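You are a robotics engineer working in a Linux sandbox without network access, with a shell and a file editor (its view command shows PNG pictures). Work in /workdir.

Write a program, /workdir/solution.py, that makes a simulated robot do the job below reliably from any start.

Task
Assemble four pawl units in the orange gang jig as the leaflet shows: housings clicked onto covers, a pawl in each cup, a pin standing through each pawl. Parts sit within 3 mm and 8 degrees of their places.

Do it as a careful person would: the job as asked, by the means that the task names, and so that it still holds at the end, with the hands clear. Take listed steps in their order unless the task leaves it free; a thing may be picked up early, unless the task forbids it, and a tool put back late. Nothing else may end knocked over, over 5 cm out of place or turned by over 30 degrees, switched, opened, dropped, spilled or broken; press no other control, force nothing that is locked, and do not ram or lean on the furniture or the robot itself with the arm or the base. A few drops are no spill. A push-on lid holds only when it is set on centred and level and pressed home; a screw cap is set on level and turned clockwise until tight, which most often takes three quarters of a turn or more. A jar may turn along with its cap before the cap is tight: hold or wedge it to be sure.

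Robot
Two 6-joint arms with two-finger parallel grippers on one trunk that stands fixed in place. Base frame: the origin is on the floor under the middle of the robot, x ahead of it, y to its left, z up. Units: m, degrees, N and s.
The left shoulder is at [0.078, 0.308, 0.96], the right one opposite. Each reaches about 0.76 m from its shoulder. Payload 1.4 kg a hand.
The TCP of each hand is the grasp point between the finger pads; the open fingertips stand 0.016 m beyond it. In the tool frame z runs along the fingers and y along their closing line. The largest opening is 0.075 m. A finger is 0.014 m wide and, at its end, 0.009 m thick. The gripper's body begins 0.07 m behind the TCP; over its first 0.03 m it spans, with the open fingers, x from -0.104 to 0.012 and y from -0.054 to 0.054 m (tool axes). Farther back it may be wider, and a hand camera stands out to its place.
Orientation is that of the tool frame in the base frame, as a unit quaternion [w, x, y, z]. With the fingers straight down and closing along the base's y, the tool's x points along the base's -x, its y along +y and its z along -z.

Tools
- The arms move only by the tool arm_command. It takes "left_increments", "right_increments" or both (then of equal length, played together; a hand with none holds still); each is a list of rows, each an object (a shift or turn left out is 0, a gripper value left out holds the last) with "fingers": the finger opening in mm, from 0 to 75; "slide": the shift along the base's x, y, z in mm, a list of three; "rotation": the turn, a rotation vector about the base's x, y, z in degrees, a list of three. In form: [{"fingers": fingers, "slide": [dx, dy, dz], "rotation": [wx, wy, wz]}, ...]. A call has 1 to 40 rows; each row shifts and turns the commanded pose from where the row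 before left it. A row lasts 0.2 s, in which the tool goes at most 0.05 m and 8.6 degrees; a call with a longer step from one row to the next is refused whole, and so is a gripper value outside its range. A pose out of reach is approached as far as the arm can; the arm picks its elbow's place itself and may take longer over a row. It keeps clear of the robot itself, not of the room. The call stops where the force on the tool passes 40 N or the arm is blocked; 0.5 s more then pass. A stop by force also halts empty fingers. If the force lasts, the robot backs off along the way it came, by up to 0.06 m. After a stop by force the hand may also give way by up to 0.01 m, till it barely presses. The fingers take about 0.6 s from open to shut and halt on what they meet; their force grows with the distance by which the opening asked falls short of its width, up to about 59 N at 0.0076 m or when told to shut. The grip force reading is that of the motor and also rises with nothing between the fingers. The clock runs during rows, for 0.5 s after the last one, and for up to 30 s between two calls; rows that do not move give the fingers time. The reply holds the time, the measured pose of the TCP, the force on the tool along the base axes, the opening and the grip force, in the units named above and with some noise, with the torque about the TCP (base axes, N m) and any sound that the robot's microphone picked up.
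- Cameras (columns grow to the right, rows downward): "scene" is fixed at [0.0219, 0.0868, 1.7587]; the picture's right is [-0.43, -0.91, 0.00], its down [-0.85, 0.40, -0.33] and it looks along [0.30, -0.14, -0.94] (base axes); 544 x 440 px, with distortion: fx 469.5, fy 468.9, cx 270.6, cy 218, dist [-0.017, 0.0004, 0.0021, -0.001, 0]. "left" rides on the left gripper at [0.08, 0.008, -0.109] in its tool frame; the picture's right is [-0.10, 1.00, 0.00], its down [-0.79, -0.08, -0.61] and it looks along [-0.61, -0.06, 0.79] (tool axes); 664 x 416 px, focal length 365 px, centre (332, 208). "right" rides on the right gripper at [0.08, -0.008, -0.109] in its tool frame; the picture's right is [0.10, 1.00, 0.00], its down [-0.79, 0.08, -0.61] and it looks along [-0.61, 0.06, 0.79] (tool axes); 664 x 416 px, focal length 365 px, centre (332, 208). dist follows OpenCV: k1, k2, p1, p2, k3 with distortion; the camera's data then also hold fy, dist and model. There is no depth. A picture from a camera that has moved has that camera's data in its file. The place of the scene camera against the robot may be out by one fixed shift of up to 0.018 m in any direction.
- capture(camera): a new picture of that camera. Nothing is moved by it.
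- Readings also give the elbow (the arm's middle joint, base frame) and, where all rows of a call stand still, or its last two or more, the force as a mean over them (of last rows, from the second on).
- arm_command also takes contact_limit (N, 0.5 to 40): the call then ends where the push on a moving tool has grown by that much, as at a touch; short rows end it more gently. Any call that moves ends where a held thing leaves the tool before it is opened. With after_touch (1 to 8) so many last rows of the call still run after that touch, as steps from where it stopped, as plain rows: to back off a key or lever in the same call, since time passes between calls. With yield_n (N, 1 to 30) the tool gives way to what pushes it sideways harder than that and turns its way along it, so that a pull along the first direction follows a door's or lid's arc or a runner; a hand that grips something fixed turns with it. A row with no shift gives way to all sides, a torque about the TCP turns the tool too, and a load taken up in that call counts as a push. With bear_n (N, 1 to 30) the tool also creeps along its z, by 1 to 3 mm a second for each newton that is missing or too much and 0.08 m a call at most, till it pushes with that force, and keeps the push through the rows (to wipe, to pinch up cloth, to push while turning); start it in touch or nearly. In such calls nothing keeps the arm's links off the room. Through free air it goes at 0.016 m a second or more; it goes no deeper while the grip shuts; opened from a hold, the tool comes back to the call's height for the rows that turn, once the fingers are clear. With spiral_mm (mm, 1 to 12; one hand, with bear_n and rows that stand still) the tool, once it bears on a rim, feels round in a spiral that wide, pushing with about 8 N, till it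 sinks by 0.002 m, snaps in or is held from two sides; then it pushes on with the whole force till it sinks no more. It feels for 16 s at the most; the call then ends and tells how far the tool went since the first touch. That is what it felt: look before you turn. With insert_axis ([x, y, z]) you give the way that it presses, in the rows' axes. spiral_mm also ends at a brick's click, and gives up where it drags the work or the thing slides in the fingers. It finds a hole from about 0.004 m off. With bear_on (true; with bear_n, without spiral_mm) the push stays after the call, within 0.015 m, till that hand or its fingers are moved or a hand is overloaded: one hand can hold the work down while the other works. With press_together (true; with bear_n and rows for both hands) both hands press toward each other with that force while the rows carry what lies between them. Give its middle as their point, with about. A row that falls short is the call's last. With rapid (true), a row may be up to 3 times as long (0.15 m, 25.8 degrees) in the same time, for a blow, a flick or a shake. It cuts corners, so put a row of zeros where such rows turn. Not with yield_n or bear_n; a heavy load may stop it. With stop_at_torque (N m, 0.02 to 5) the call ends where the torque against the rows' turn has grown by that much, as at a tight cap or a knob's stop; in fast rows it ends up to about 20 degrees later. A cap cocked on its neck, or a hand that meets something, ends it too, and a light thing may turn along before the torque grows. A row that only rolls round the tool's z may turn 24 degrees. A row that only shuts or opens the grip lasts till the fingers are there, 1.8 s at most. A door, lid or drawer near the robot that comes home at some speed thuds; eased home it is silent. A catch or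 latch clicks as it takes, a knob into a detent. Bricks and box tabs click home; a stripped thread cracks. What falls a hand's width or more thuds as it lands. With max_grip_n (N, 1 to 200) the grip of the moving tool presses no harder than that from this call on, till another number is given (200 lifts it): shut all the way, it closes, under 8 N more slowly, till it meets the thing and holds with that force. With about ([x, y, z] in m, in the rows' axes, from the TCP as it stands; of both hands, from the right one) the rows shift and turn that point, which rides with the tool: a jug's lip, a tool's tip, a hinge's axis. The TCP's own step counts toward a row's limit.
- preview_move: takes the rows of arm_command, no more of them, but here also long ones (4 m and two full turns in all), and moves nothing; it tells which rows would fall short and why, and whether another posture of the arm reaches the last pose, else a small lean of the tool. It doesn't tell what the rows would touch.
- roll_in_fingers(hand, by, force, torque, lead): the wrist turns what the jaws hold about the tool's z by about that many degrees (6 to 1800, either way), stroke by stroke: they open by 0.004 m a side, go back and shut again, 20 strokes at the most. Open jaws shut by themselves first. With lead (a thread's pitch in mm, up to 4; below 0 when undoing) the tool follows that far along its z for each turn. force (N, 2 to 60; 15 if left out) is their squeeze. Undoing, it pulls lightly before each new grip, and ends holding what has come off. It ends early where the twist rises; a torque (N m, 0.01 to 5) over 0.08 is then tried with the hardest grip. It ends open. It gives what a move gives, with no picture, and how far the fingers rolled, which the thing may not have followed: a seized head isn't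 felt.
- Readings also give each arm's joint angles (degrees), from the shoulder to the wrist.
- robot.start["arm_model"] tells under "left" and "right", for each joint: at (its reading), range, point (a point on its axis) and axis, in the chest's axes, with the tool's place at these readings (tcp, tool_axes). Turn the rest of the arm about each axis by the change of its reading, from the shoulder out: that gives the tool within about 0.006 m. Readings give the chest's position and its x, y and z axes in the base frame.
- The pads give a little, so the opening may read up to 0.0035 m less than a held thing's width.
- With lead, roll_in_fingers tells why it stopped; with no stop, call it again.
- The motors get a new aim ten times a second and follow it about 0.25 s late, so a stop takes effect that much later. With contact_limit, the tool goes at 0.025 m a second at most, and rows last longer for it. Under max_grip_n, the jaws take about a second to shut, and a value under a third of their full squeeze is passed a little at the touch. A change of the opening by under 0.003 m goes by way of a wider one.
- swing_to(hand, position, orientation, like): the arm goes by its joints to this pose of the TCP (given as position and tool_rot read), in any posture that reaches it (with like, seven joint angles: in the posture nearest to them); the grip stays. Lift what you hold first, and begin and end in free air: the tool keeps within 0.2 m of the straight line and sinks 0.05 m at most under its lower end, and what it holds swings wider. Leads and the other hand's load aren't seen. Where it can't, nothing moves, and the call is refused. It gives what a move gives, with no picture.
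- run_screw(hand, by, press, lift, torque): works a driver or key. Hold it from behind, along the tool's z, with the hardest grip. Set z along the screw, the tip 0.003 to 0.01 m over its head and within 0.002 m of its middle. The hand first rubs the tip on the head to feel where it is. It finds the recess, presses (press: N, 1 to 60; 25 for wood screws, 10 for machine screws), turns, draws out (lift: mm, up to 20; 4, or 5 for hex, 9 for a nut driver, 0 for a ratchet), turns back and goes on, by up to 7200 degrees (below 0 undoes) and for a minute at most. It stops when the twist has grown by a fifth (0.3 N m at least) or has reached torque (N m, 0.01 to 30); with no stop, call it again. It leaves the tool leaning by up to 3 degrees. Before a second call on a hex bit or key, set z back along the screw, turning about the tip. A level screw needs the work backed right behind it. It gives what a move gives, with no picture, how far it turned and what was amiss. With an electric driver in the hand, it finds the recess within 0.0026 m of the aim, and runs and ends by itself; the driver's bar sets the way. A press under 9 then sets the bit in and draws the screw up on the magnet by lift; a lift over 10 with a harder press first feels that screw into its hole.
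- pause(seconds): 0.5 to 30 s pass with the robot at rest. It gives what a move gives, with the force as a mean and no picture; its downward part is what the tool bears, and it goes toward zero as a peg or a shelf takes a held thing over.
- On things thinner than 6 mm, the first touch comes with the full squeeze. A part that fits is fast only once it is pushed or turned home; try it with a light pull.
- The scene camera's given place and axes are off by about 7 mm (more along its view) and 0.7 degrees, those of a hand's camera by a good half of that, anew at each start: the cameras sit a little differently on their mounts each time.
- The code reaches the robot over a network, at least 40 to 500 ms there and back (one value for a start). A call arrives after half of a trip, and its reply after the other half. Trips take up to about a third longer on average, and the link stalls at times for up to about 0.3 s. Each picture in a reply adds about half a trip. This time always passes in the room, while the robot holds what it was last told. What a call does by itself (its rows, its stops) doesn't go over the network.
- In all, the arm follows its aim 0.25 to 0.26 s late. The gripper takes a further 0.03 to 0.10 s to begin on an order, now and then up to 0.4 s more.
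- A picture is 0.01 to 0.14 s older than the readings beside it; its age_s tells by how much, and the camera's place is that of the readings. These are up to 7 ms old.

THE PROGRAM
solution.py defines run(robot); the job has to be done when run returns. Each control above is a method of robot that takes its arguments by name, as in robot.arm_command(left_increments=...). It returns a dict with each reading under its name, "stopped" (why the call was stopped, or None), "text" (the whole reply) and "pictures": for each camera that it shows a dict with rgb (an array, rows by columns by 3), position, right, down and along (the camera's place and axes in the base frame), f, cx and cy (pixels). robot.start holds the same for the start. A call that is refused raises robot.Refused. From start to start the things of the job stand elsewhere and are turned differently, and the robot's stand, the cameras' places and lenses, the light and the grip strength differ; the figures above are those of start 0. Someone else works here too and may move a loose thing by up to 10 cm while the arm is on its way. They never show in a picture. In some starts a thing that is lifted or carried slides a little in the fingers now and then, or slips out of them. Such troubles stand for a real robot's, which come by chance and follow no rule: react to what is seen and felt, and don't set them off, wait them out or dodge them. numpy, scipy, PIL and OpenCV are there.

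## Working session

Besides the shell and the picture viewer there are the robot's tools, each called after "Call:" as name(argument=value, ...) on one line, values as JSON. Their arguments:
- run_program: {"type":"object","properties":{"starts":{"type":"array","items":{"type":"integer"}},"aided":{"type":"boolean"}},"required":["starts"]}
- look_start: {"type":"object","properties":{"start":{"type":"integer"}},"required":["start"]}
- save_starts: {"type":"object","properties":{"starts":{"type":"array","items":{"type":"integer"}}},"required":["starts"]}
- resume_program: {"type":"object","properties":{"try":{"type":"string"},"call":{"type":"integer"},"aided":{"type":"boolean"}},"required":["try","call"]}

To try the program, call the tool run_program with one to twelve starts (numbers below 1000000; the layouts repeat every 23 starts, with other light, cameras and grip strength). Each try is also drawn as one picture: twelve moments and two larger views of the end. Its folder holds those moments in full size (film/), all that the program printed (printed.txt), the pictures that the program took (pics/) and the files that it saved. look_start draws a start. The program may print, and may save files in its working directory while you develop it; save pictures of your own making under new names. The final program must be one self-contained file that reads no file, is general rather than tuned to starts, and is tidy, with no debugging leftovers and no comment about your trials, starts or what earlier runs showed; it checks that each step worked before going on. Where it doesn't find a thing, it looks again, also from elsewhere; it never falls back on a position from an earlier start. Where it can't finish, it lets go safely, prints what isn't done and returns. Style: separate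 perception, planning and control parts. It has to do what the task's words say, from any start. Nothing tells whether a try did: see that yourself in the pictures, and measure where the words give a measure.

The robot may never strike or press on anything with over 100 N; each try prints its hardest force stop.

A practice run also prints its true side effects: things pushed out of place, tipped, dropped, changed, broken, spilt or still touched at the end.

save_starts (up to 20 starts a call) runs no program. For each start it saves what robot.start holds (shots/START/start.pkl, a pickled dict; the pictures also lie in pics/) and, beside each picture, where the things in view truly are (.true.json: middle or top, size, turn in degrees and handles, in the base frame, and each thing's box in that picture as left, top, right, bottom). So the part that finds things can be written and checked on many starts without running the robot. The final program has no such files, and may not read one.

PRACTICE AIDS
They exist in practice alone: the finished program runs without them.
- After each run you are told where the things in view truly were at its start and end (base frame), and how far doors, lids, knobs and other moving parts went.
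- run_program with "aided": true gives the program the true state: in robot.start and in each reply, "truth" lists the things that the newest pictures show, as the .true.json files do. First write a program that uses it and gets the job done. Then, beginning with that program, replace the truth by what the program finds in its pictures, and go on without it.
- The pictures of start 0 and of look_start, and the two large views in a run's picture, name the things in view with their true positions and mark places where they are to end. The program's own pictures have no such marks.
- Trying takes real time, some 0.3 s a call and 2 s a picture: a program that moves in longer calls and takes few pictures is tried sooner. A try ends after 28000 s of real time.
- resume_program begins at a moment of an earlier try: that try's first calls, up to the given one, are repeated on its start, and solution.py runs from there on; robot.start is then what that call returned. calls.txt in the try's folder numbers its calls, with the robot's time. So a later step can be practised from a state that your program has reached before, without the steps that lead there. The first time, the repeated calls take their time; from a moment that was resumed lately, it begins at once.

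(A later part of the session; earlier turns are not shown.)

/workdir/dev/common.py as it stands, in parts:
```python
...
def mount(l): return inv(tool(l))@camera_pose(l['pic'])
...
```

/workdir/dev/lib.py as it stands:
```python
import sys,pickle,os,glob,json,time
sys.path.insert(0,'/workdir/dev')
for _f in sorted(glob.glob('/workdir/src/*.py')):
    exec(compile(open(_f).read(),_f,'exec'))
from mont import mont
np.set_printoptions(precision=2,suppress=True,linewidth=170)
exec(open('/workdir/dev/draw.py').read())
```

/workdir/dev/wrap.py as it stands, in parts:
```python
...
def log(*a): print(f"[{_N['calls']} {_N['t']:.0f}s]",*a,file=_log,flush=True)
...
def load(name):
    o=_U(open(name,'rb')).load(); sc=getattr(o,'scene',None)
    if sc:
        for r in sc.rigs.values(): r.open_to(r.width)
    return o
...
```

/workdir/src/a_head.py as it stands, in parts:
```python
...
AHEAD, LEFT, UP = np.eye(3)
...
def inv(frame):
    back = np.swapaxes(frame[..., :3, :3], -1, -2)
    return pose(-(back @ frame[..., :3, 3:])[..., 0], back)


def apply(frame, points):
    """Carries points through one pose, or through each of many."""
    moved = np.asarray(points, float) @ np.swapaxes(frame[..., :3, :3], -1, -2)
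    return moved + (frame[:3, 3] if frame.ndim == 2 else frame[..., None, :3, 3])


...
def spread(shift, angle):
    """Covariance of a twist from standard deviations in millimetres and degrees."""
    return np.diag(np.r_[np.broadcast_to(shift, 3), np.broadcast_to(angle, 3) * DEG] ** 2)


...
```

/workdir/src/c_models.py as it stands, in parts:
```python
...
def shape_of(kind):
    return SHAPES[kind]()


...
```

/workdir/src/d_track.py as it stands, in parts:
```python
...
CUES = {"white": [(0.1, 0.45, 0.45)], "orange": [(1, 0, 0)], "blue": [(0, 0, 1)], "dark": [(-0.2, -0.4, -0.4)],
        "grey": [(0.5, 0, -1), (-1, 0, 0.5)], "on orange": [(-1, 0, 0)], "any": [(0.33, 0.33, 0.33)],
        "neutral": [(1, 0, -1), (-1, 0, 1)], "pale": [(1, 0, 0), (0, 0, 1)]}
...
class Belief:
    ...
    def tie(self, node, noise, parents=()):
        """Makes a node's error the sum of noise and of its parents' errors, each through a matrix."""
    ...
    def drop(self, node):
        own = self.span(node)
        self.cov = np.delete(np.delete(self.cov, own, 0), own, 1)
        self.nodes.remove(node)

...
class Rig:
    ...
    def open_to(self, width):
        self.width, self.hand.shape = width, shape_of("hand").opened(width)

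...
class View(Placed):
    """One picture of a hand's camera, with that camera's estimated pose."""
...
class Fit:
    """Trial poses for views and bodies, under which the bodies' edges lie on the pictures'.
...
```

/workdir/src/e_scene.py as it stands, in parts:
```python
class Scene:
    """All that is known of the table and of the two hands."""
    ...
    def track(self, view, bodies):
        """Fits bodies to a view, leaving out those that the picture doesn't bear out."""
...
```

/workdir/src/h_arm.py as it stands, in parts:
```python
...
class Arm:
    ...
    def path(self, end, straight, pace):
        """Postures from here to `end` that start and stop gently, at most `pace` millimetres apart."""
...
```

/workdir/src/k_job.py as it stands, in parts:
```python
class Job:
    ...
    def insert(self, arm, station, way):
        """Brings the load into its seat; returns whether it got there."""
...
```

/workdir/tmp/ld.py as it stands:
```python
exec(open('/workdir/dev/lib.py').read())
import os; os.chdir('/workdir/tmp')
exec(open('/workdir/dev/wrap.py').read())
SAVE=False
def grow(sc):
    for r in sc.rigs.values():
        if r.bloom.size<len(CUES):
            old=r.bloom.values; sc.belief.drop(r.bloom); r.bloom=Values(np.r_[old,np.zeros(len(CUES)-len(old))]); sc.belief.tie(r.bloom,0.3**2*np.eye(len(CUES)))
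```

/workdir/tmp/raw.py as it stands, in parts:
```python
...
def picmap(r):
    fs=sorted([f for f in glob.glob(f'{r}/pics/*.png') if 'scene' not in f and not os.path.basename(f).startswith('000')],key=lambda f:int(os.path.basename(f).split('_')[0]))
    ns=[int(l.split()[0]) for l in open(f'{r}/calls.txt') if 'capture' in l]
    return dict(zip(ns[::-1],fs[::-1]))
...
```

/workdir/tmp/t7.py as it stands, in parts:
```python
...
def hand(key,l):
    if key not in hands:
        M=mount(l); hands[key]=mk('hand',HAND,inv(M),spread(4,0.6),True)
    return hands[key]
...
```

View /workdir/tmp/m.png

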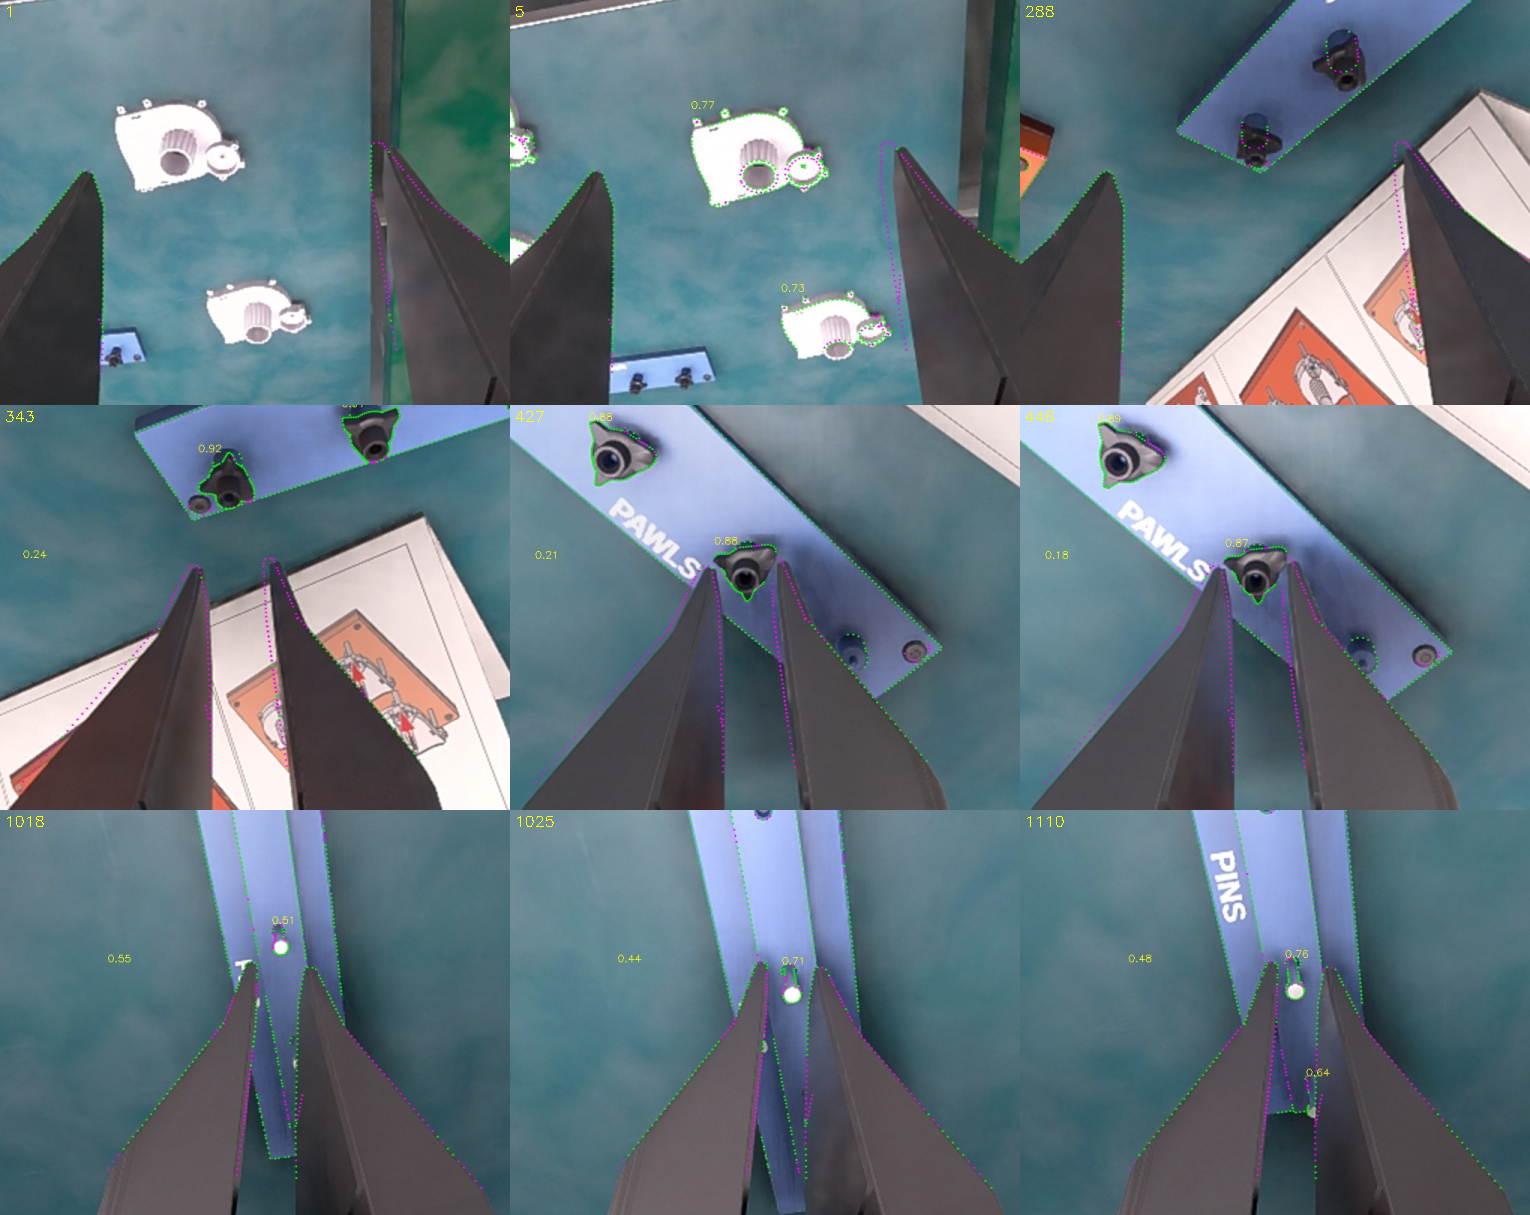

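```bash
cd /workdir && cat > tmp/hd.py <<'E'
exec(open('/workdir/tmp/ld.py').read())
import re
sys.path.insert(0,'/workdir/tmp'); from raw import picmap
def handpics(run):
    pm=picmap(run); w={'left':75,'right':75}; last=None
    for l in open(run+'/log.txt'):
        m=re.match(r'\[(\d+) \S+ (\w+) (\S+)',l)
        if not m: continue
        n,k,a=int(m[1]),m[2],m[3]
        if k=='move': last='left' if a=='l' else 'right'; w[last]=float(l.split()[-1])
        if k=='fingers': w[last]=float(l.split()[4])
        if k=='look' and 'han' in l:
            f=pm[n]; p=json.load(open(f[:-3]+'json')); p['rgb']=cv2.imread(f)[:,:,::-1].copy(); yield n,a,w[a],p
E
cat > tmp/v9.py <<'E'
exec(open('/workdir/tmp/hd.py').read())
st=pickle.load(open('/workdir/shots/0/start.pkl','rb'))
CUES['f1']=[(1,-0.7,-0.7),(-0.6,0,0.2)]
for cue in ('dark','grey','f1'):
  sh=shape_of('hand'); sh.cues=np.array([cue]*len(sh.cues))
  for r in (35,46,47):
    sc=Scene(st); out={'left':[],'right':[]}
    for k,(n,side,w,p) in enumerate(handpics(f'/workdir/runs/026_start{r}')):
        if (n<8) or (k>14 and k%5): continue
        rig=sc.rigs[side]; rig.open_to(w); v=View(p,rig); sc.belief.tie(v,spread(1,1)); sc.track(v,[rig.hand]); out[side].append(v.scores[rig.hand][0]); sc.belief.drop(v)
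    for s in out: print(cue,r,s,np.percentile(out[s],[0,10,50,90]).round(2),(inv(sc.rigs[s].hand.pose)[:3,3]-sc.rigs[s].mount[:3,3]).round(1),apply(sc.rigs[s].hand.pose,16*UP).round(1),sc.rigs[s].bloom.values[list(CUES).index(cue)].round(2))
E
python3 tmp/v9.py
```

```text
dark 35 left [0.47 0.61 0.78 0.9 ] [-2.1  5.2  6.2] [ -5.  -11.1 142.9] -0.07
dark 35 right [0.38 0.43 0.78 0.91] [ 0.6 -7.   1. ] [  5.5 -13.1 148.1] -0.0
dark 46 left [0.66 0.69 0.82 0.91] [ 0.5  0.2 -1.8] [  0.8 -15.3 150.5] 0.01
dark 46 right [0.5  0.52 0.84 0.89] [-3.2 -5.6  3.9] [  5.6 -13.6 143.4] -0.07
dark 47 left [0.59 0.68 0.82 0.9 ] [-0.3 -0.5  2.3] [  0.8 -13.2 146.7] -0.14
dark 47 right [0.33 0.65 0.83 0.9 ] [5.2 1.2 1.9] [ -0.6  -8.1 149.7] 0.05
grey 35 left [0.53 0.65 0.8  0.89] [-2.1  5.1  6.3] [ -5.  -11.  142.9] 0.02
grey 35 right [0.44 0.5  0.77 0.91] [ 0.5 -7.   1. ] [  5.6 -13.1 148. ] 0.05
grey 46 left [0.75 0.76 0.82 0.91] [ 0.6  0.2 -1.7] [  0.8 -15.3 150.4] 0.02
grey 46 right [0.58 0.65 0.84 0.9 ] [-3.2 -5.7  4.1] [  5.6 -13.5 143.3] 0.05
grey 47 left [0.63 0.7  0.81 0.9 ] [-0.3 -0.5  2.4] [  0.8 -13.2 146.7] -0.05
grey 47 right [0.36 0.73 0.86 0.9 ] [5.1 1.2 1.9] [ -0.5  -8.1 149.7] 0.1
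f1 35 left [0.61 0.71 0.82 0.89] [-2.1  5.   6.3] [ -5.  -11.  142.8] 0.04
f1 35 right [0.48 0.52 0.79 0.9 ] [ 0.5 -7.   1.1] [  5.5 -13.  148. ] 0.11
f1 46 left [0.78 0.8  0.82 0.91] [ 0.5  0.2 -1.7] [  0.8 -15.3 150.4] 0.04
f1 46 right [0.61 0.71 0.84 0.9 ] [-3.2 -5.7  4.1] [  5.6 -13.5 143.2] 0.08
f1 47 left [0.67 0.71 0.83 0.9 ] [-0.3 -0.5  2.4] [  0.8 -13.2 146.6] -0.04
f1 47 right [0.38 0.75 0.86 0.9 ] [5.2 1.2 2. ] [ -0.5  -8.1 149.7] 0.13
```

```bash
cd /workdir && cat > tmp/v9.py <<'E'
exec(open('/workdir/tmp/hd.py').read())
st=pickle.load(open('/workdir/shots/0/start.pkl','rb'))
CUES['f1']=[(1,-0.7,-0.7),(-0.6,0,0.2)]
sh=shape_of('hand'); sh.cues=np.array(['f1']*len(sh.cues))
for r in (35,46):
    for k,(n,side,w,p) in enumerate(handpics(f'/workdir/runs/026_start{r}')):
        if n<8 or (k%9 if side=='left' else k%4) or (r==35 and side=='left'): continue
        sc=Scene(st); rig=sc.rigs[side]; best=[]
        for dw in (-1,0,1):
            rig.open_to(w+dw); v=View(p,rig); sc.belief.tie(v,spread(1,1)); f=Fit(sc,[v],[rig.hand]); best.append((round(f.shares[rig.hand],2),apply(f.poses[rig.hand],16*UP).round(1)))
        print(r,n,side,w,*best)
E
python3 tmp/v9.py | sed 's/np.float64//g; s/array//g' | cut -c1-150
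```

```text
35 18 right 75.0 ((0.9), ([  5.4, -12.9, 146.2])) ((0.91), ([  5.5, -13. , 147.9])) ((0.91), ([  5.6, -13.1, 149.6]))
35 26 right 75.0 ((0.88), ([  5.5, -12.9, 146.2])) ((0.9), ([  5.6, -13. , 147.9])) ((0.89), ([  5.6, -13.1, 149.6]))
35 35 right 75.0 ((0.52), ([  5.5, -13. , 147.5])) ((0.51), ([  5.6, -13. , 148.9])) ((0.51), ([  5.6, -13.2, 150.6]))
35 68 right 75.0 ((0.86), ([  5.6, -12.9, 146.5])) ((0.87), ([  5.6, -13.1, 148.3])) ((0.87), ([  5.7, -13.2, 150. ]))
35 91 right 74.4 ((0.88), ([  5.5, -12.8, 146.2])) ((0.89), ([  5.5, -12.9, 147.9])) ((0.88), ([  5.6, -13. , 149.6]))
35 114 right 67.5 ((0.85), ([  5.5, -12.7, 146. ])) ((0.84), ([  5.6, -12.9, 147.9])) ((0.83), ([  5.6, -13.1, 150.1]))
35 139 right 75.0 ((0.72), ([  5.4, -12.7, 146.1])) ((0.72), ([  5.5, -12.9, 147.9])) ((0.71), ([  5.5, -13.2, 149.9]))
35 936 right 13.8 ((0.8), ([  5.2, -12.3, 141.5])) ((0.81), ([  5.5, -12.6, 148.3])) ((0.73), ([  5.7, -12.3, 153.5]))
35 948 right 13.3 ((0.78), ([  5.3, -12.8, 141.6])) ((0.78), ([  5.6, -12.8, 147.5])) ((0.75), ([  5.8, -13. , 153.9]))
35 1014 right 74.9 ((0.84), ([  5.6, -13.1, 146.1])) ((0.83), ([  5.6, -13.3, 147.8])) ((0.82), ([  5.7, -13.4, 149.5]))
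35 1025 right 12.7 ((0.74), ([  5.3, -12.3, 141.3])) ((0.75), ([  5.6, -12.7, 148.3])) ((0.67), ([  5.8, -12.7, 154.3]))
35 1078 right 13.1 ((0.71), ([  5.2, -12.3, 140.4])) ((0.72), ([  5.5, -12.7, 147.5])) ((0.63), ([  5.7, -12.7, 153.3]))
35 1100 right 12.4 ((0.73), ([  5.3, -12.2, 140.4])) ((0.71), ([  5.5, -12.7, 146.2])) ((0.67), ([  5.7, -12.6, 152. ]))
35 1117 right 12.3 ((0.78), ([  5.2, -12.3, 140.2])) ((0.77), ([  5.5, -12.7, 146.9])) ((0.7), ([  5.7, -12.7, 152.5]))
46 19 right 74.9 ((0.89), ([  5.5, -13.5, 141.7])) ((0.89), ([  5.6, -13.6, 143.4])) ((0.9), ([  5.6, -13.7, 145.1]))
46 27 right 74.9 ((0.88), ([  5.6, -13.3, 141.4])) ((0.88), ([  5.7, -13.4, 143.1])) ((0.89), ([  5.7, -13.5, 144.8]))
46 37 right 74.9 ((0.76), ([  5.6, -13.6, 141. ])) ((0.77), ([  5.6, -13.7, 142.7])) ((0.75), ([  5.7, -13.8, 144.4]))
46 69 right 75.0 ((0.77), ([  5.3, -13.3, 141.5])) ((0.76), ([  5.3, -13.4, 143.1])) ((0.75), ([  5.4, -13.6, 144.8]))
46 90 right 75.3 ((0.81), ([  5.7, -13.4, 142. ])) ((0.8), ([  5.8, -13.5, 143.8])) ((0.79), ([  5.8, -13.6, 145.6]))
46 102 right 75.3 ((0.75), ([  5.6, -13.4, 142.4])) ((0.74), ([  5.7, -13.5, 144.1])) ((0.74), ([  5.8, -13.7, 145.8]))
46 125 right 74.8 ((0.85), ([  5.6, -13.5, 141.4])) ((0.86), ([  5.7, -13.7, 143.1])) ((0.87), ([  5.7, -13.8, 144.8]))
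46 135 right 74.8 ((0.69), ([  5.6, -13.6, 141.6])) ((0.69), ([  5.7, -13.7, 143.3])) ((0.68), ([  5.7, -13.7, 144.8]))
46 194 left 38.6 ((0.83), ([  0.8, -15.2, 147.9])) ((0.85), ([  0.8, -15.3, 150.9])) ((0.84), ([  0.8, -15.5, 154.1]))
46 267 left 38.2 ((0.87), ([  0.8, -14.9, 146.4])) ((0.87), ([  0.9, -15. , 149.2])) ((0.88), ([  0.9, -15.2, 152.4]))
46 328 left 15.4 ((0.77), ([  0.8, -14.7, 144.3])) ((0.78), ([  0.9, -15.1, 150.5])) ((0.72), ([  0.9, -15. , 155.3]))
46 438 left 74.6 ((0.89), ([  0.8, -15.2, 148.3])) ((0.9), ([  0.8, -15.4, 150.1])) ((0.91), ([  0.8, -15.5, 151.9]))
46 475 left 75.1 ((0.89), ([  0.8, -15.3, 148.8])) ((0.91), ([  0.8, -15.4, 150.6])) ((0.9), ([  0.8, -15.6, 152.4]))
```

```bash
cd /workdir; wc -l src/*.py dev/*.py; cat src/a_head.py src/b_shape.py src/c_models.py
```

```text
   122 src/a_head.py
   162 src/b_shape.py
   228 src/c_models.py
   462 src/d_track.py
   245 src/e_scene.py
   118 src/f_small.py
   380 src/g_plan.py
   159 src/h_arm.py
   116 src/i_job.py
   174 src/j_hands.py
   237 src/k_job.py
    84 dev/ba.py
    33 dev/base0.py
    57 dev/base1.py
    44 dev/common.py
    17 dev/draw.py
    19 dev/e1.py
    36 dev/e2.py
    31 dev/e3.py
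    25 dev/e4.py
    21 dev/fake.py
    38 dev/hooks.py
    30 dev/kin.py
     7 dev/lib.py
   101 dev/models.py
    15 dev/mont.py
    61 dev/wrap.py
     9 dev/x1.py
    30 dev/x2.py
    27 dev/x3.py
     5 dev/x4.py
    12 dev/x5.py
    19 dev/x6.py
    18 dev/x7.py
  3142 total
"""Assemble four pawl units in the orange gang jig.

The file has five parts: geometry, models, perception, planning and control.
Lengths are in millimetres. Poses are 4x4 matrices in the world frame, which is the robot's base
frame lifted to the table top. A twist is (shift, rotation vector) in the axes of its pose.
"""
import collections
import copy
import functools
import itertools

import cv2
import numpy as np
from scipy import ndimage
from scipy.spatial import ConvexHull
from scipy.spatial.transform import Rotation

DEG = np.pi / 180
AHEAD, LEFT, UP = np.eye(3)
SIDES = ("left", "right")


# ============================================================================
# Geometry
# ============================================================================

def skew(v):
    return np.array([[0, -v[2], v[1]], [v[2], 0, -v[0]], [-v[1], v[0], 0]], float)


def unit(vectors):
    vectors = np.asarray(vectors, float)
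    return vectors / np.maximum(np.linalg.norm(vectors, axis=-1, keepdims=True), 1e-12)


def turn(axis, angles):
    """Rotation matrices about a unit axis, for one angle in radians or for many."""
    k, angles = skew(axis), np.asarray(angles, float)[..., None, None]
    return np.eye(3) + np.sin(angles) * k + (1 - np.cos(angles)) * (k @ k)


def rot(vector):
    return turn(unit(vector), np.linalg.norm(vector))


def rotvec(frame):
    return Rotation.from_matrix(frame[..., :3, :3]).as_rotvec()


def orthogonal(matrix):
    u, _, vt = np.linalg.svd(matrix)
    return u @ vt


def angle_about(axis, u, v):
    """The turn about a unit axis that takes direction u to direction v."""
    return np.arctan2(np.cross(u, v) @ axis, np.sum(u * v, -1) - (u @ axis) * (v @ axis))


def pose(position=(0, 0, 0), rotation=np.eye(3)):
    result = np.zeros(np.broadcast_shapes(np.shape(position)[:-1], np.shape(rotation)[:-2]) + (4, 4))
    result[..., :3, :3], result[..., :3, 3], result[..., 3, 3] = rotation, position, 1
    return result


def flat_pose(x, y, z, yaw=0.0):
    return pose((x, y, z), turn(UP, yaw * DEG))


def raised(frame, height):
    return pose(np.multiply.outer(height, UP)) @ frame


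def inv(frame):
    back = np.swapaxes(frame[..., :3, :3], -1, -2)
    return pose(-(back @ frame[..., :3, 3:])[..., 0], back)


def apply(frame, points):
    """Carries points through one pose, or through each of many."""
    moved = np.asarray(points, float) @ np.swapaxes(frame[..., :3, :3], -1, -2)
    return moved + (frame[:3, 3] if frame.ndim == 2 else frame[..., None, :3, 3])


def from_twist(twist):
    return pose(twist[:3], rot(twist[3:]))


def to_twist(frame):
    return np.r_[frame[:3, 3], rotvec(frame)]


def adjoint(frame):
    """Carries a twist from the axes of `frame` into its parent's axes."""
    r = frame[:3, :3]
    return np.block([[r, skew(frame[:3, 3]) @ r], [np.zeros((3, 3)), r]])


def apart(first, second):
    """Distance in millimetres and angle in degrees between two poses."""
    twist = to_twist(inv(first) @ second)
    return np.linalg.norm(twist[:3]), np.linalg.norm(twist[3:]) / DEG


def yaw_of(frame):
    return np.arctan2(frame[1, 0] - frame[0, 1], frame[0, 0] + frame[1, 1]) / DEG


def tilt_of(frame):
    return np.arccos(np.clip(frame[..., 2, 2], -1, 1)) / DEG


def spread(shift, angle):
    """Covariance of a twist from standard deviations in millimetres and degrees."""
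    return np.diag(np.r_[np.broadcast_to(shift, 3), np.broadcast_to(angle, 3) * DEG] ** 2)


def grid(*axes):
    """All combinations of the given values, one to a row."""
    return np.array(list(itertools.product(*axes)), float)


# ============================================================================
# Models
# ============================================================================

def arc(x, y, radius, first, last, count):
    angles = np.linspace(first, last, count) * DEG
    return np.c_[x + radius * np.cos(angles), y + radius * np.sin(angles)]


def circle(x, y, radius, sides=24):
    return arc(x, y, radius, 0, 360, sides + 1)[:-1]


def box(x0, x1, y0, y1):
    return np.array([[x0, y0], [x1, y0], [x1, y1], [x0, y1]], float)


class Solid:
    """A counter-clockwise outline lofted from z0 to z1; a bore removes material instead.

    `rim` names the picture cue that marks its top edge, `side` the cue of its silhouette;
    `marked` limits both to so many of the outline's first sides.
    """

    def __init__(self, outline, z0, z1, top=None, rim=None, side=None, bore=False, marked=None):
        top = outline if top is None else top
        self.low = np.c_[outline, np.full(len(outline), z0)]
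        self.high = np.c_[top, np.broadcast_to(z1, len(top))]
        self.rim, self.side, self.bore, self.marked = rim, side, bore, marked

    def edges(self):
        """Yields (from, to, normal of one face, normal of the other, cue, is a rim)."""
        low, high = self.low, self.high
        low_next, high_next = np.roll(low, -1, 0), np.roll(high, -1, 0)
        faces = unit(np.cross(low_next + high_next - low - high, high + high_next - low - low_next))
        if self.bore:
            faces = -faces
        for i, face in enumerate(faces[:self.marked]):
            if self.rim or self.side:
                yield high[i], high_next[i], face, UP, self.rim or self.side, bool(self.rim)
            if self.side:
                yield low[i], low_next[i], face, -UP, self.side, False
                yield low[i], high[i], face, faces[i - 1], self.side, False

    def skin(self, spacing):
        """Points on the solid's side faces."""
        points = []
        for share in np.linspace(0, 1, int(np.ptp(np.r_[self.low, self.high][:, 2]) / spacing) + 2):
            ring = self.low + share * (self.high - self.low)
            for start, end in zip(ring, np.roll(ring, -1, 0)):
                count = int(np.linalg.norm(end - start) / spacing) + 1
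                points.append(np.linspace(start, end, count, endpoint=False))
        return np.vstack(points)


def thinned(points, spacing):
    return points[np.unique(np.round(points / spacing), axis=0, return_index=True)[1]]


class Shape:
    """A rigid model: a distance field for sight lines and clearance, and edges to find it by.

    Its silhouette doesn't show in front of a shape of the same `shade`.
    """

    def __init__(self, solids, voxel, spacing, shade=None):
        self.solids, self.voxel, self.spacing, self.shade = solids, voxel, spacing, shade
        self.corners = np.vstack([ring for s in solids if not s.bore for ring in (s.low, s.high)])
        self.low = self.corners.min(0) - 2 * voxel
        self.high = self.corners.max(0) + 2 * voxel
        self.middle = (self.low + self.high) / 2
        self.radius = np.linalg.norm(self.corners - self.middle, axis=1).max()
        self.skin = thinned(np.vstack([s.skin(2 * spacing) for s in solids if not s.bore]), 2 * spacing)
        self.field = ndimage.distance_transform_edt(self._voxels() == 0, voxel).astype(np.float32)
        self._sample_edges()

    def _voxels(self):
        voxels = np.zeros(np.ceil((self.high - self.low) / self.voxel).astype(int)[::-1] + 1, np.uint8)
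        for solid in self.solids:
            z0, z1 = solid.low[0, 2], solid.high[:, 2].min()
            for k, layer in enumerate(voxels):
                share = (self.low[2] + k * self.voxel - z0) / (z1 - z0)
                if -1e-6 <= share <= 1 + solid.bore * self.voxel / (z1 - z0):
                    outline = (solid.low + share * (solid.high - solid.low) - self.low)[:, :2]
                    cells = np.round(outline / self.voxel * 16).astype(np.int32)
                    cv2.fillPoly(layer, [cells], int(not solid.bore), shift=4)
        return voxels

    def _sample_edges(self):
        rows, cues = [], []
        for solid in self.solids:
            for start, end, first, second, cue, rim in solid.edges():
                length = np.linalg.norm(end - start)
                count = max(1, round(length / self.spacing))
                for share in (np.arange(count) + 0.5) / count:
                    rows.append(np.r_[start + share * (end - start), unit(end - start),
                                      first, second, rim, length / count])
                    cues.append(cue)
        table = np.array(rows).reshape(-1, 14)
        beside = table[:, :3] + 1.6 * self.voxel * (table[:, 6:9] * (1, 1, 0) - 0.5 * UP)
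        open_air = (table[:, 12] == 0) | (self.distance(beside) > 0)
        table, self.cues = table[open_air], np.array(cues)[open_air]
        self.points, self.tangents, self.first, self.second = np.split(table[:, :12], 4, axis=1)
        self.rim, self.length = table[:, 12] > 0, table[:, 13]

    def distance(self, points):
        """Distance of points from the shape, to about half a voxel; zero inside it."""
        cells = (points - self.low) / self.voxel
        near = np.clip(cells, 0, np.array(self.field.shape[::-1]) - 1)
        x, y, z = np.moveaxis((near + 0.5).astype(int), -1, 0)
        return np.hypot(self.field[z, y, x], np.linalg.norm(cells - near, axis=-1) * self.voxel)

    def bounds(self):
        return self.low, self.high

    def lumps(self):
        """The corners of each solid."""
        return [np.r_[solid.low, solid.high] for solid in self.solids if not solid.bore]

    def meets(self, eye, directions, far):
        """The distances at which rays from `eye` meet the shape; `far` where they don't before that."""
        with np.errstate(divide="ignore", invalid="ignore"):
            a, b = ((corner - eye) / directions for corner in self.bounds())
        reach = np.maximum(np.minimum(a, b).max(1), 0)
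        leave = np.minimum(np.maximum(a, b).min(1), far)
        rays, distances = np.nonzero(leave > reach)[0], far.copy()
        while len(rays):
            steps = np.minimum(reach[rays] + np.arange(6)[:, None] * self.voxel, leave[rays])
            free = self.distance(eye + steps[..., None] * directions[rays])
            distances[rays] = np.where(free == 0, steps, far[rays]).min(0)
            reach[rays] = steps[-1] + np.maximum(free[-1] - self.voxel, self.voxel)
            rays = rays[(free > 0).all(0) & (reach[rays] < leave[rays])]
        return distances


class Jaws(Shape):
    """The hand in its tool frame. It is modelled at one opening and stretched to any other."""

    GAP = 6.0
    stretch = 0.0

    def opened(self, width):
        jaws = copy.copy(self)
        jaws.stretch = (width - self.GAP) / 2
        jaws.points, jaws.skin = jaws.stretched(self.points), jaws.stretched(self.skin)
        jaws.radius = self.radius + jaws.stretch
        return jaws

    def stretched(self, points):
        return points + np.sign(points) * LEFT * self.stretch

    def lumps(self):
        return [self.stretched(corners) for corners in super().lumps()]

    def distance(self, points):
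        side = points[..., 1:2]
        return super().distance(points - np.sign(side) * np.minimum(np.abs(side), self.stretch) * LEFT)

    def bounds(self):
        return self.low - self.stretch * LEFT, self.high + self.stretch * LEFT


# The jig and the parts share their axes when assembled: x runs to the far, wavy edge, and the
# origin of a cover or housing lies on its post's axis, level with its lowest point.
PARTS = ("cover", "housing", "pawl", "pin")
PLATE = 15.9
STATIONS = ((52, -50), (52, 50), (-52, -50), (-52, 50))
SLOTS = (-66, -22, 22, 66)
RACK_FLOOR = 8
BOLT = (14, 82)
CUP = (-25.45, 16.97)
BODY_RADIUS = 29.03
LUGS = ((39.9, 32.0), (34.7, 32.0), (30.5, -32.0), (11.87, -32.0), (-23.4, -21.88))
WAVE = np.c_[[33.3, 35.8, 37.5, 38.9, 39.9, 40.6, 40.6, 40.3, 40.3, 40.9, 41.7, 43.1, 44.3, 44.0],
             [-29, -25.5, -21.4, -16.3, -10.2, -3.1, 4.1, 10.2, 16.3, 19.4, 21.9, 24.4, 27, 29]]
PAWL_FLANK = np.array([(8.9, 1.5), (7.5, 2.4), (4.2, 4.2), (1.6, 5.7), (-1.8, 5.9), (-4.3, 7.55),
                       (-5.73, 7.5), (-5.0, 3.4), (-5.7, 1.75)])
PAWL_HEIGHT = 9.52
PIN_LENGTH = 25.0
# The bench top (near right corner, far left corner) from the pin rack that is bolted to it.
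BENCH = ((-300, -350), (410, 750))
# Where each part rests: covers and housings above the table, pawls and pins above the housing's origin.
SEATS = {"cover": PLATE + 1.5, "housing": PLATE + 20.8, "pawl": 9.3, "pin": 3.8}
# A point that the pads centre between them when they hold a part.
PINCHES = {"cover": (5.8, 0, 15), "housing": (0, 0, 26), "pawl": (0, 0, 7), "pin": (0, 0, PIN_LENGTH - 1)}

# Sections of a finger as it shows in pictures: z, back, front, and the inner and outer face beyond half the opening.
FINGER = ((-60, -80, 6.45, 5.1, 25), (-52.9, -72.1, 6.45, 5.1, 25),
          (-10.2, -27.9, 5.9, 0.54, 7.54), (16, -6.3, 6, 0, 2.7))


def finger_solids(sections, opening):
    for sign in (1, -1):
        rings = [box(back, front, *sorted(sign * (opening / 2 + np.array(faces))))
                 for _, back, front, *faces in sections]
        for k in range(len(rings) - 1):
            yield Solid(rings[k], sections[k][0], sections[k + 1][0], rings[k + 1],
                        side="dark" if k else None)


def hand_shape():
    palm = Solid(box(-104, 12, -29, 29), -75, -57)
    return Jaws([*finger_solids(FINGER, Jaws.GAP), palm], 0.8, 1.5, "dark")


def jig_shape():
    solids = [Solid(box(-101.85, 101.85, -99.9, 99.9), 0, PLATE - 0.7, rim="orange")]
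    upright = functools.partial(Solid, z0=PLATE - 0.7, side="on orange")
    solids += [upright(circle(x, y, 3.8, 16), z1=PLATE + 0.8) for x, y in grid((-94, 94), (-92, 92))]
    for x, y in STATIONS:
        solids += [
            upright(circle(x, y, 12.8), z1=PLATE + 14),
            upright(box(x + 13.3, x + 20.75, y - 11.7, y + 11.7), z1=PLATE + 13.4),
            upright(circle(x - 27.67, y + 18.44, 3.08, 12), z1=PLATE + 19.7, rim="white"),
            Solid(circle(x, y, 8.58), PLATE + 14, PLATE + 29.6, side="any"),
            Solid(circle(x, y, 8.58), PLATE + 29.6, PLATE + 34.8, circle(x, y, 5.3), rim="white")]
        for guide in ((x + 21.17, y + 32.2), (x + 21.17, y - 32.2)):
            solids += [
                upright(circle(*guide, 2.41, 12), z1=PLATE + 22.4),
                Solid(circle(*guide, 2.41, 12), PLATE + 22.4, PLATE + 27.9, circle(*guide, 0.5, 12),
                      side="any")]
    return Shape(solids, 0.9, 1.5)


def bolted_strip():
    bolts = [Solid(circle(BOLT[0], y, 4, 16), 7.2, 8.6, side="dark") for y in (-BOLT[1], BOLT[1])]
    return [Solid(box(-19.87, 19.87, -87.93, 87.93), 0, 7.2, rim="blue"), *bolts]


def strip_shape():
    solids = bolted_strip() + [Solid(box(-19.3, 19.3, -87.3, 87.3), 7, 8)]
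    for y in SLOTS:
        solids += [Solid(circle(0, y, 4.5, 16), 8, 16, side="any"), Solid(circle(0, y, 1.2, 8), 16, 20)]
    return Shape(solids, 0.5, 1.5)


def rack_shape():
    solids = bolted_strip() + [Solid(box(-8, 8, -80, 80), 7.2, 16.8, rim="any")]
    solids += [Solid(circle(0, y, 2.25, 12), RACK_FLOOR, 16.8, rim="blue", bore=True) for y in SLOTS]
    return Shape(solids, 0.5, 1.5)


def leaflet_shape():
    """The stand, with the origin in the middle of its front foot."""
    foot = Solid(np.roll(box(0, 30, -210, 210), 2, 0), 0, 1, rim="white", marked=3)
    return Shape([Solid(box(8, 193, -202, 202), 0, 267, box(92, 101, -202, 202)), foot], 4, 8)


def lug_solids(places, z0, z1, around=(0, 0), side=None):
    for x, y in places:
        outward = unit((0, y) if x > 0 else np.subtract((x, y), around))
        heading = np.arctan2(outward[1], outward[0]) / DEG
        end = arc(x, y, 2.3, heading - 90, heading + 90, 7)
        yield Solid(np.vstack([end[0] - 3.2 * outward, end, end[-1] - 3.2 * outward]), z0, z1, rim="white", side=side)
        yield Solid(circle(x, y, 0.86, 6), z0, z1, rim="white", bore=True)


def shell_solids(z0, z1, lip_z0, lip_heights):
    """The plate that cover and housing share, and its wavy edge."""
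    heights = np.interp(WAVE[:, 1], np.linspace(-29, 29, 5), lip_heights)
    yield Solid(np.vstack([arc(0, 0, BODY_RADIUS - 1, 90, 270, 25), WAVE * (1, 0.965) - (1.5, 0)]), z0, z1)
    yield Solid(np.vstack([WAVE, WAVE[::-1] - (2, 0)]), lip_z0, np.r_[heights, heights[::-1]],
                rim="white", marked=len(WAVE) - 1)


def wall_outline(left_end, right_end):
    outer, inner = (np.vstack([[(left_end, r)], arc(0, 0, r, 90, 270, 25), [(right_end, -r)]])
                    for r in (BODY_RADIUS, BODY_RADIUS - 1.5))
    return np.vstack([outer, inner[::-1]])


def cover_shape():
    return Shape([*shell_solids(11.5, 13.7, 13.5, (15.6, 16.7, 17.0, 16.6, 17.8)),
                  Solid(wall_outline(44, 33), 11.5, 18.4, rim="white", marked=26),
                  *lug_solids((*LUGS, (-20.07, 25.07)), 15.3, 18.3),
                  Solid(circle(0, 0, 9.65), 11, 13.7, rim="white", bore=True)], 0.5, 1.2, "pale")


def housing_shape():
    return Shape([*shell_solids(0, 7.5, 0, (8.9, 8.2, 8.0, 8.25, 7.4)),
                  Solid(wall_outline(25, 25), 0, 7.95, rim="white", marked=26),
                  *lug_solids(LUGS, 0, 2.95),
                  *lug_solids(((-21.84, 30.37), (-37.4, 23.88), (-36.75, 9.05)), 7.4, 14.35, CUP, "neutral"),
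                  Solid(circle(0, 0, 11.22), 7, 34.35, rim="white"),
                  Solid(circle(*CUP, 12.25), 6.5, 15.3, rim="white", side="neutral"),
                  Solid(circle(0, 0, 9.77), 0, 34.35, rim="white", bore=True),
                  Solid(circle(*CUP, 10.81), 9.3, 15.3, rim="white", bore=True),
                  Solid(circle(*CUP, 1.5, 12), 0, 9.3, rim="white", bore=True)], 0.5, 1.2, "pale")


def pawl_shape():
    """The pawl stands on its flat side, with the broad lobe along x."""
    outline = np.vstack([[(9.57, 0)], PAWL_FLANK, [(-5.93, 0)], PAWL_FLANK[::-1] * (1, -1)])
    return Shape([Solid(outline, 0, 3.16, side="grey"),
                  Solid(circle(0, 0, 3.8, 20), 3.16, PAWL_HEIGHT, side="grey")], 0.25, 0.7, "dark")


def pin_shape():
    shank = circle(0, 0, 1.48, 12)
    return Shape([Solid(circle(0, 0, 0.6, 12), 0, 2.5, shank, side="pale"),
                  Solid(shank, 2.5, PIN_LENGTH - 2, side="pale"),
                  Solid(circle(0, 0, 2.46, 16), PIN_LENGTH - 2, PIN_LENGTH, side="pale")], 0.25, 0.8, "pale")


SHAPES = {"hand": hand_shape, "jig": jig_shape, "strip": strip_shape, "rack": rack_shape,
          "leaflet": leaflet_shape, "cover": cover_shape, "housing": housing_shape,
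          "pawl": pawl_shape, "pin": pin_shape}


@functools.cache
def shape_of(kind):
    return SHAPES[kind]()


class Chain:
    """The nominal kinematics of one arm: a slewing joint, three pitch joints, yaw and roll."""

    def __init__(self, start, side):
        model = start["arm_model"][side]
        used = np.linalg.norm(model["axis"], axis=1) > 0.5
        chest = pose(1000 * np.array(start["chest position"]), orthogonal(np.transpose(start["chest axes"])))
        self.home = np.array(model["at"])[used] * DEG
        self.limits = np.array(model["range"])[used].T * DEG
        self.points = apply(chest, 1000 * np.array(model["point"])[used])
        self.axes = unit(np.array(model["axis"])[used] @ chest[:3, :3].T)
        self.tool = chest @ pose(1000 * np.array(model["tcp"]), orthogonal(np.transpose(model["tool_axes"])))
        self.wrist = self.points[4] + self.axes[4] * ((self.points[5] - self.points[4]) @ self.axes[4])

    def motions(self, joints):
        """How each link has moved from its home pose, for one posture or for many."""
        motion, result = np.eye(4), []
        for axis, point, angle in zip(self.axes, self.points, np.moveaxis(joints - self.home, -1, 0)):
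            rotation = turn(axis, angle)
            motion = motion @ pose(point - rotation @ point, rotation)
            result.append(motion)
        return result

    def forward(self, joints):
        return self.motions(joints)[-1] @ self.tool

    def screws(self, joints):
        """A point on each joint's axis, and the axis."""
        motions = self.motions(joints)
        return (np.array([apply(m, point) for m, point in zip(motions, self.points)]),
                np.array([m[:3, :3] @ axis for m, axis in zip(motions, self.axes)]))

    def inverse(self, tool):
        """The posture for one tool pose or for many; not a number where it is out of reach."""
        slew, pitch, _, _, yaw, roll = self.axes
        base, shoulder, elbow, hand = self.points[:4]
        motion = tool @ inv(self.tool)
        q1 = angle_about(slew, self.wrist - base, motion[..., :3, :3] @ self.wrist + motion[..., :3, 3] - base)
        back = turn(slew, -q1)
        motion = pose(base - back @ base, back) @ motion
        rotation = motion[..., :3, :3]
        pointing = rotation @ roll
        q5 = (np.arcsin(np.clip(pointing @ pitch, -1, 1)) - np.arcsin(roll @ pitch)) \
            * np.sign(np.cross(yaw, roll) @ pitch)
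        total = angle_about(pitch, turn(yaw, q5) @ roll, pointing)
        rest = turn(yaw, -q5) @ turn(pitch, -total) @ rotation
        q6 = angle_about(roll, yaw, rest @ yaw)
        reach = rotation @ self.wrist + motion[..., :3, 3] - turn(pitch, total) @ (self.wrist - hand) - shoulder
        upper, fore = elbow - shoulder, hand - elbow
        cosine = (np.sum(reach ** 2, -1) - upper @ upper - fore @ fore) \
            / (2 * np.linalg.norm(upper) * np.linalg.norm(fore))
        q3 = np.arccos(np.where(np.abs(cosine) <= 1, cosine, np.nan)) - angle_about(pitch, upper, fore)
        q2 = angle_about(pitch, upper + turn(pitch, q3) @ fore, reach)
        joints = self.home + np.stack([q1, q2, q3, total - q2 - q3, q5, q6], -1)
        return (joints + np.pi) % (2 * np.pi) - np.pi

    def posture(self, tool):
        """The posture for one tool pose, with the model's rounding errors worked out."""
        return self.inverse(tool @ inv(self.forward(self.inverse(tool))) @ tool)

    def slack(self, joints):
        """Degrees from the nearest joint limit or the stretched elbow; negative if unreachable."""
        gaps = np.minimum(joints - self.limits[0], self.limits[1] - joints) / DEG
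        gaps[..., 2] = (gaps[..., 2] - 8) / 2
        return np.nan_to_num(gaps.min(-1), nan=-90)

    def loads(self, joints):
        """The torque that the links' weight puts on each joint, roughly, in newton metres."""
        points, axes = self.screws(joints)
        masses = ((1, (points[1] + points[2]) / 2, 1.2), (2, (points[2] + points[3]) / 2, 1.0),
                  (3, points[4], 0.45), (4, points[5], 0.4),
                  (5, apply(self.forward(joints), (-40, 0, -90)), 0.7))
        return sum((np.arange(6) <= link) * (np.cross(centre - points, -0.00981 * mass * UP) * axes).sum(1)
                   for link, centre, mass in masses)
```

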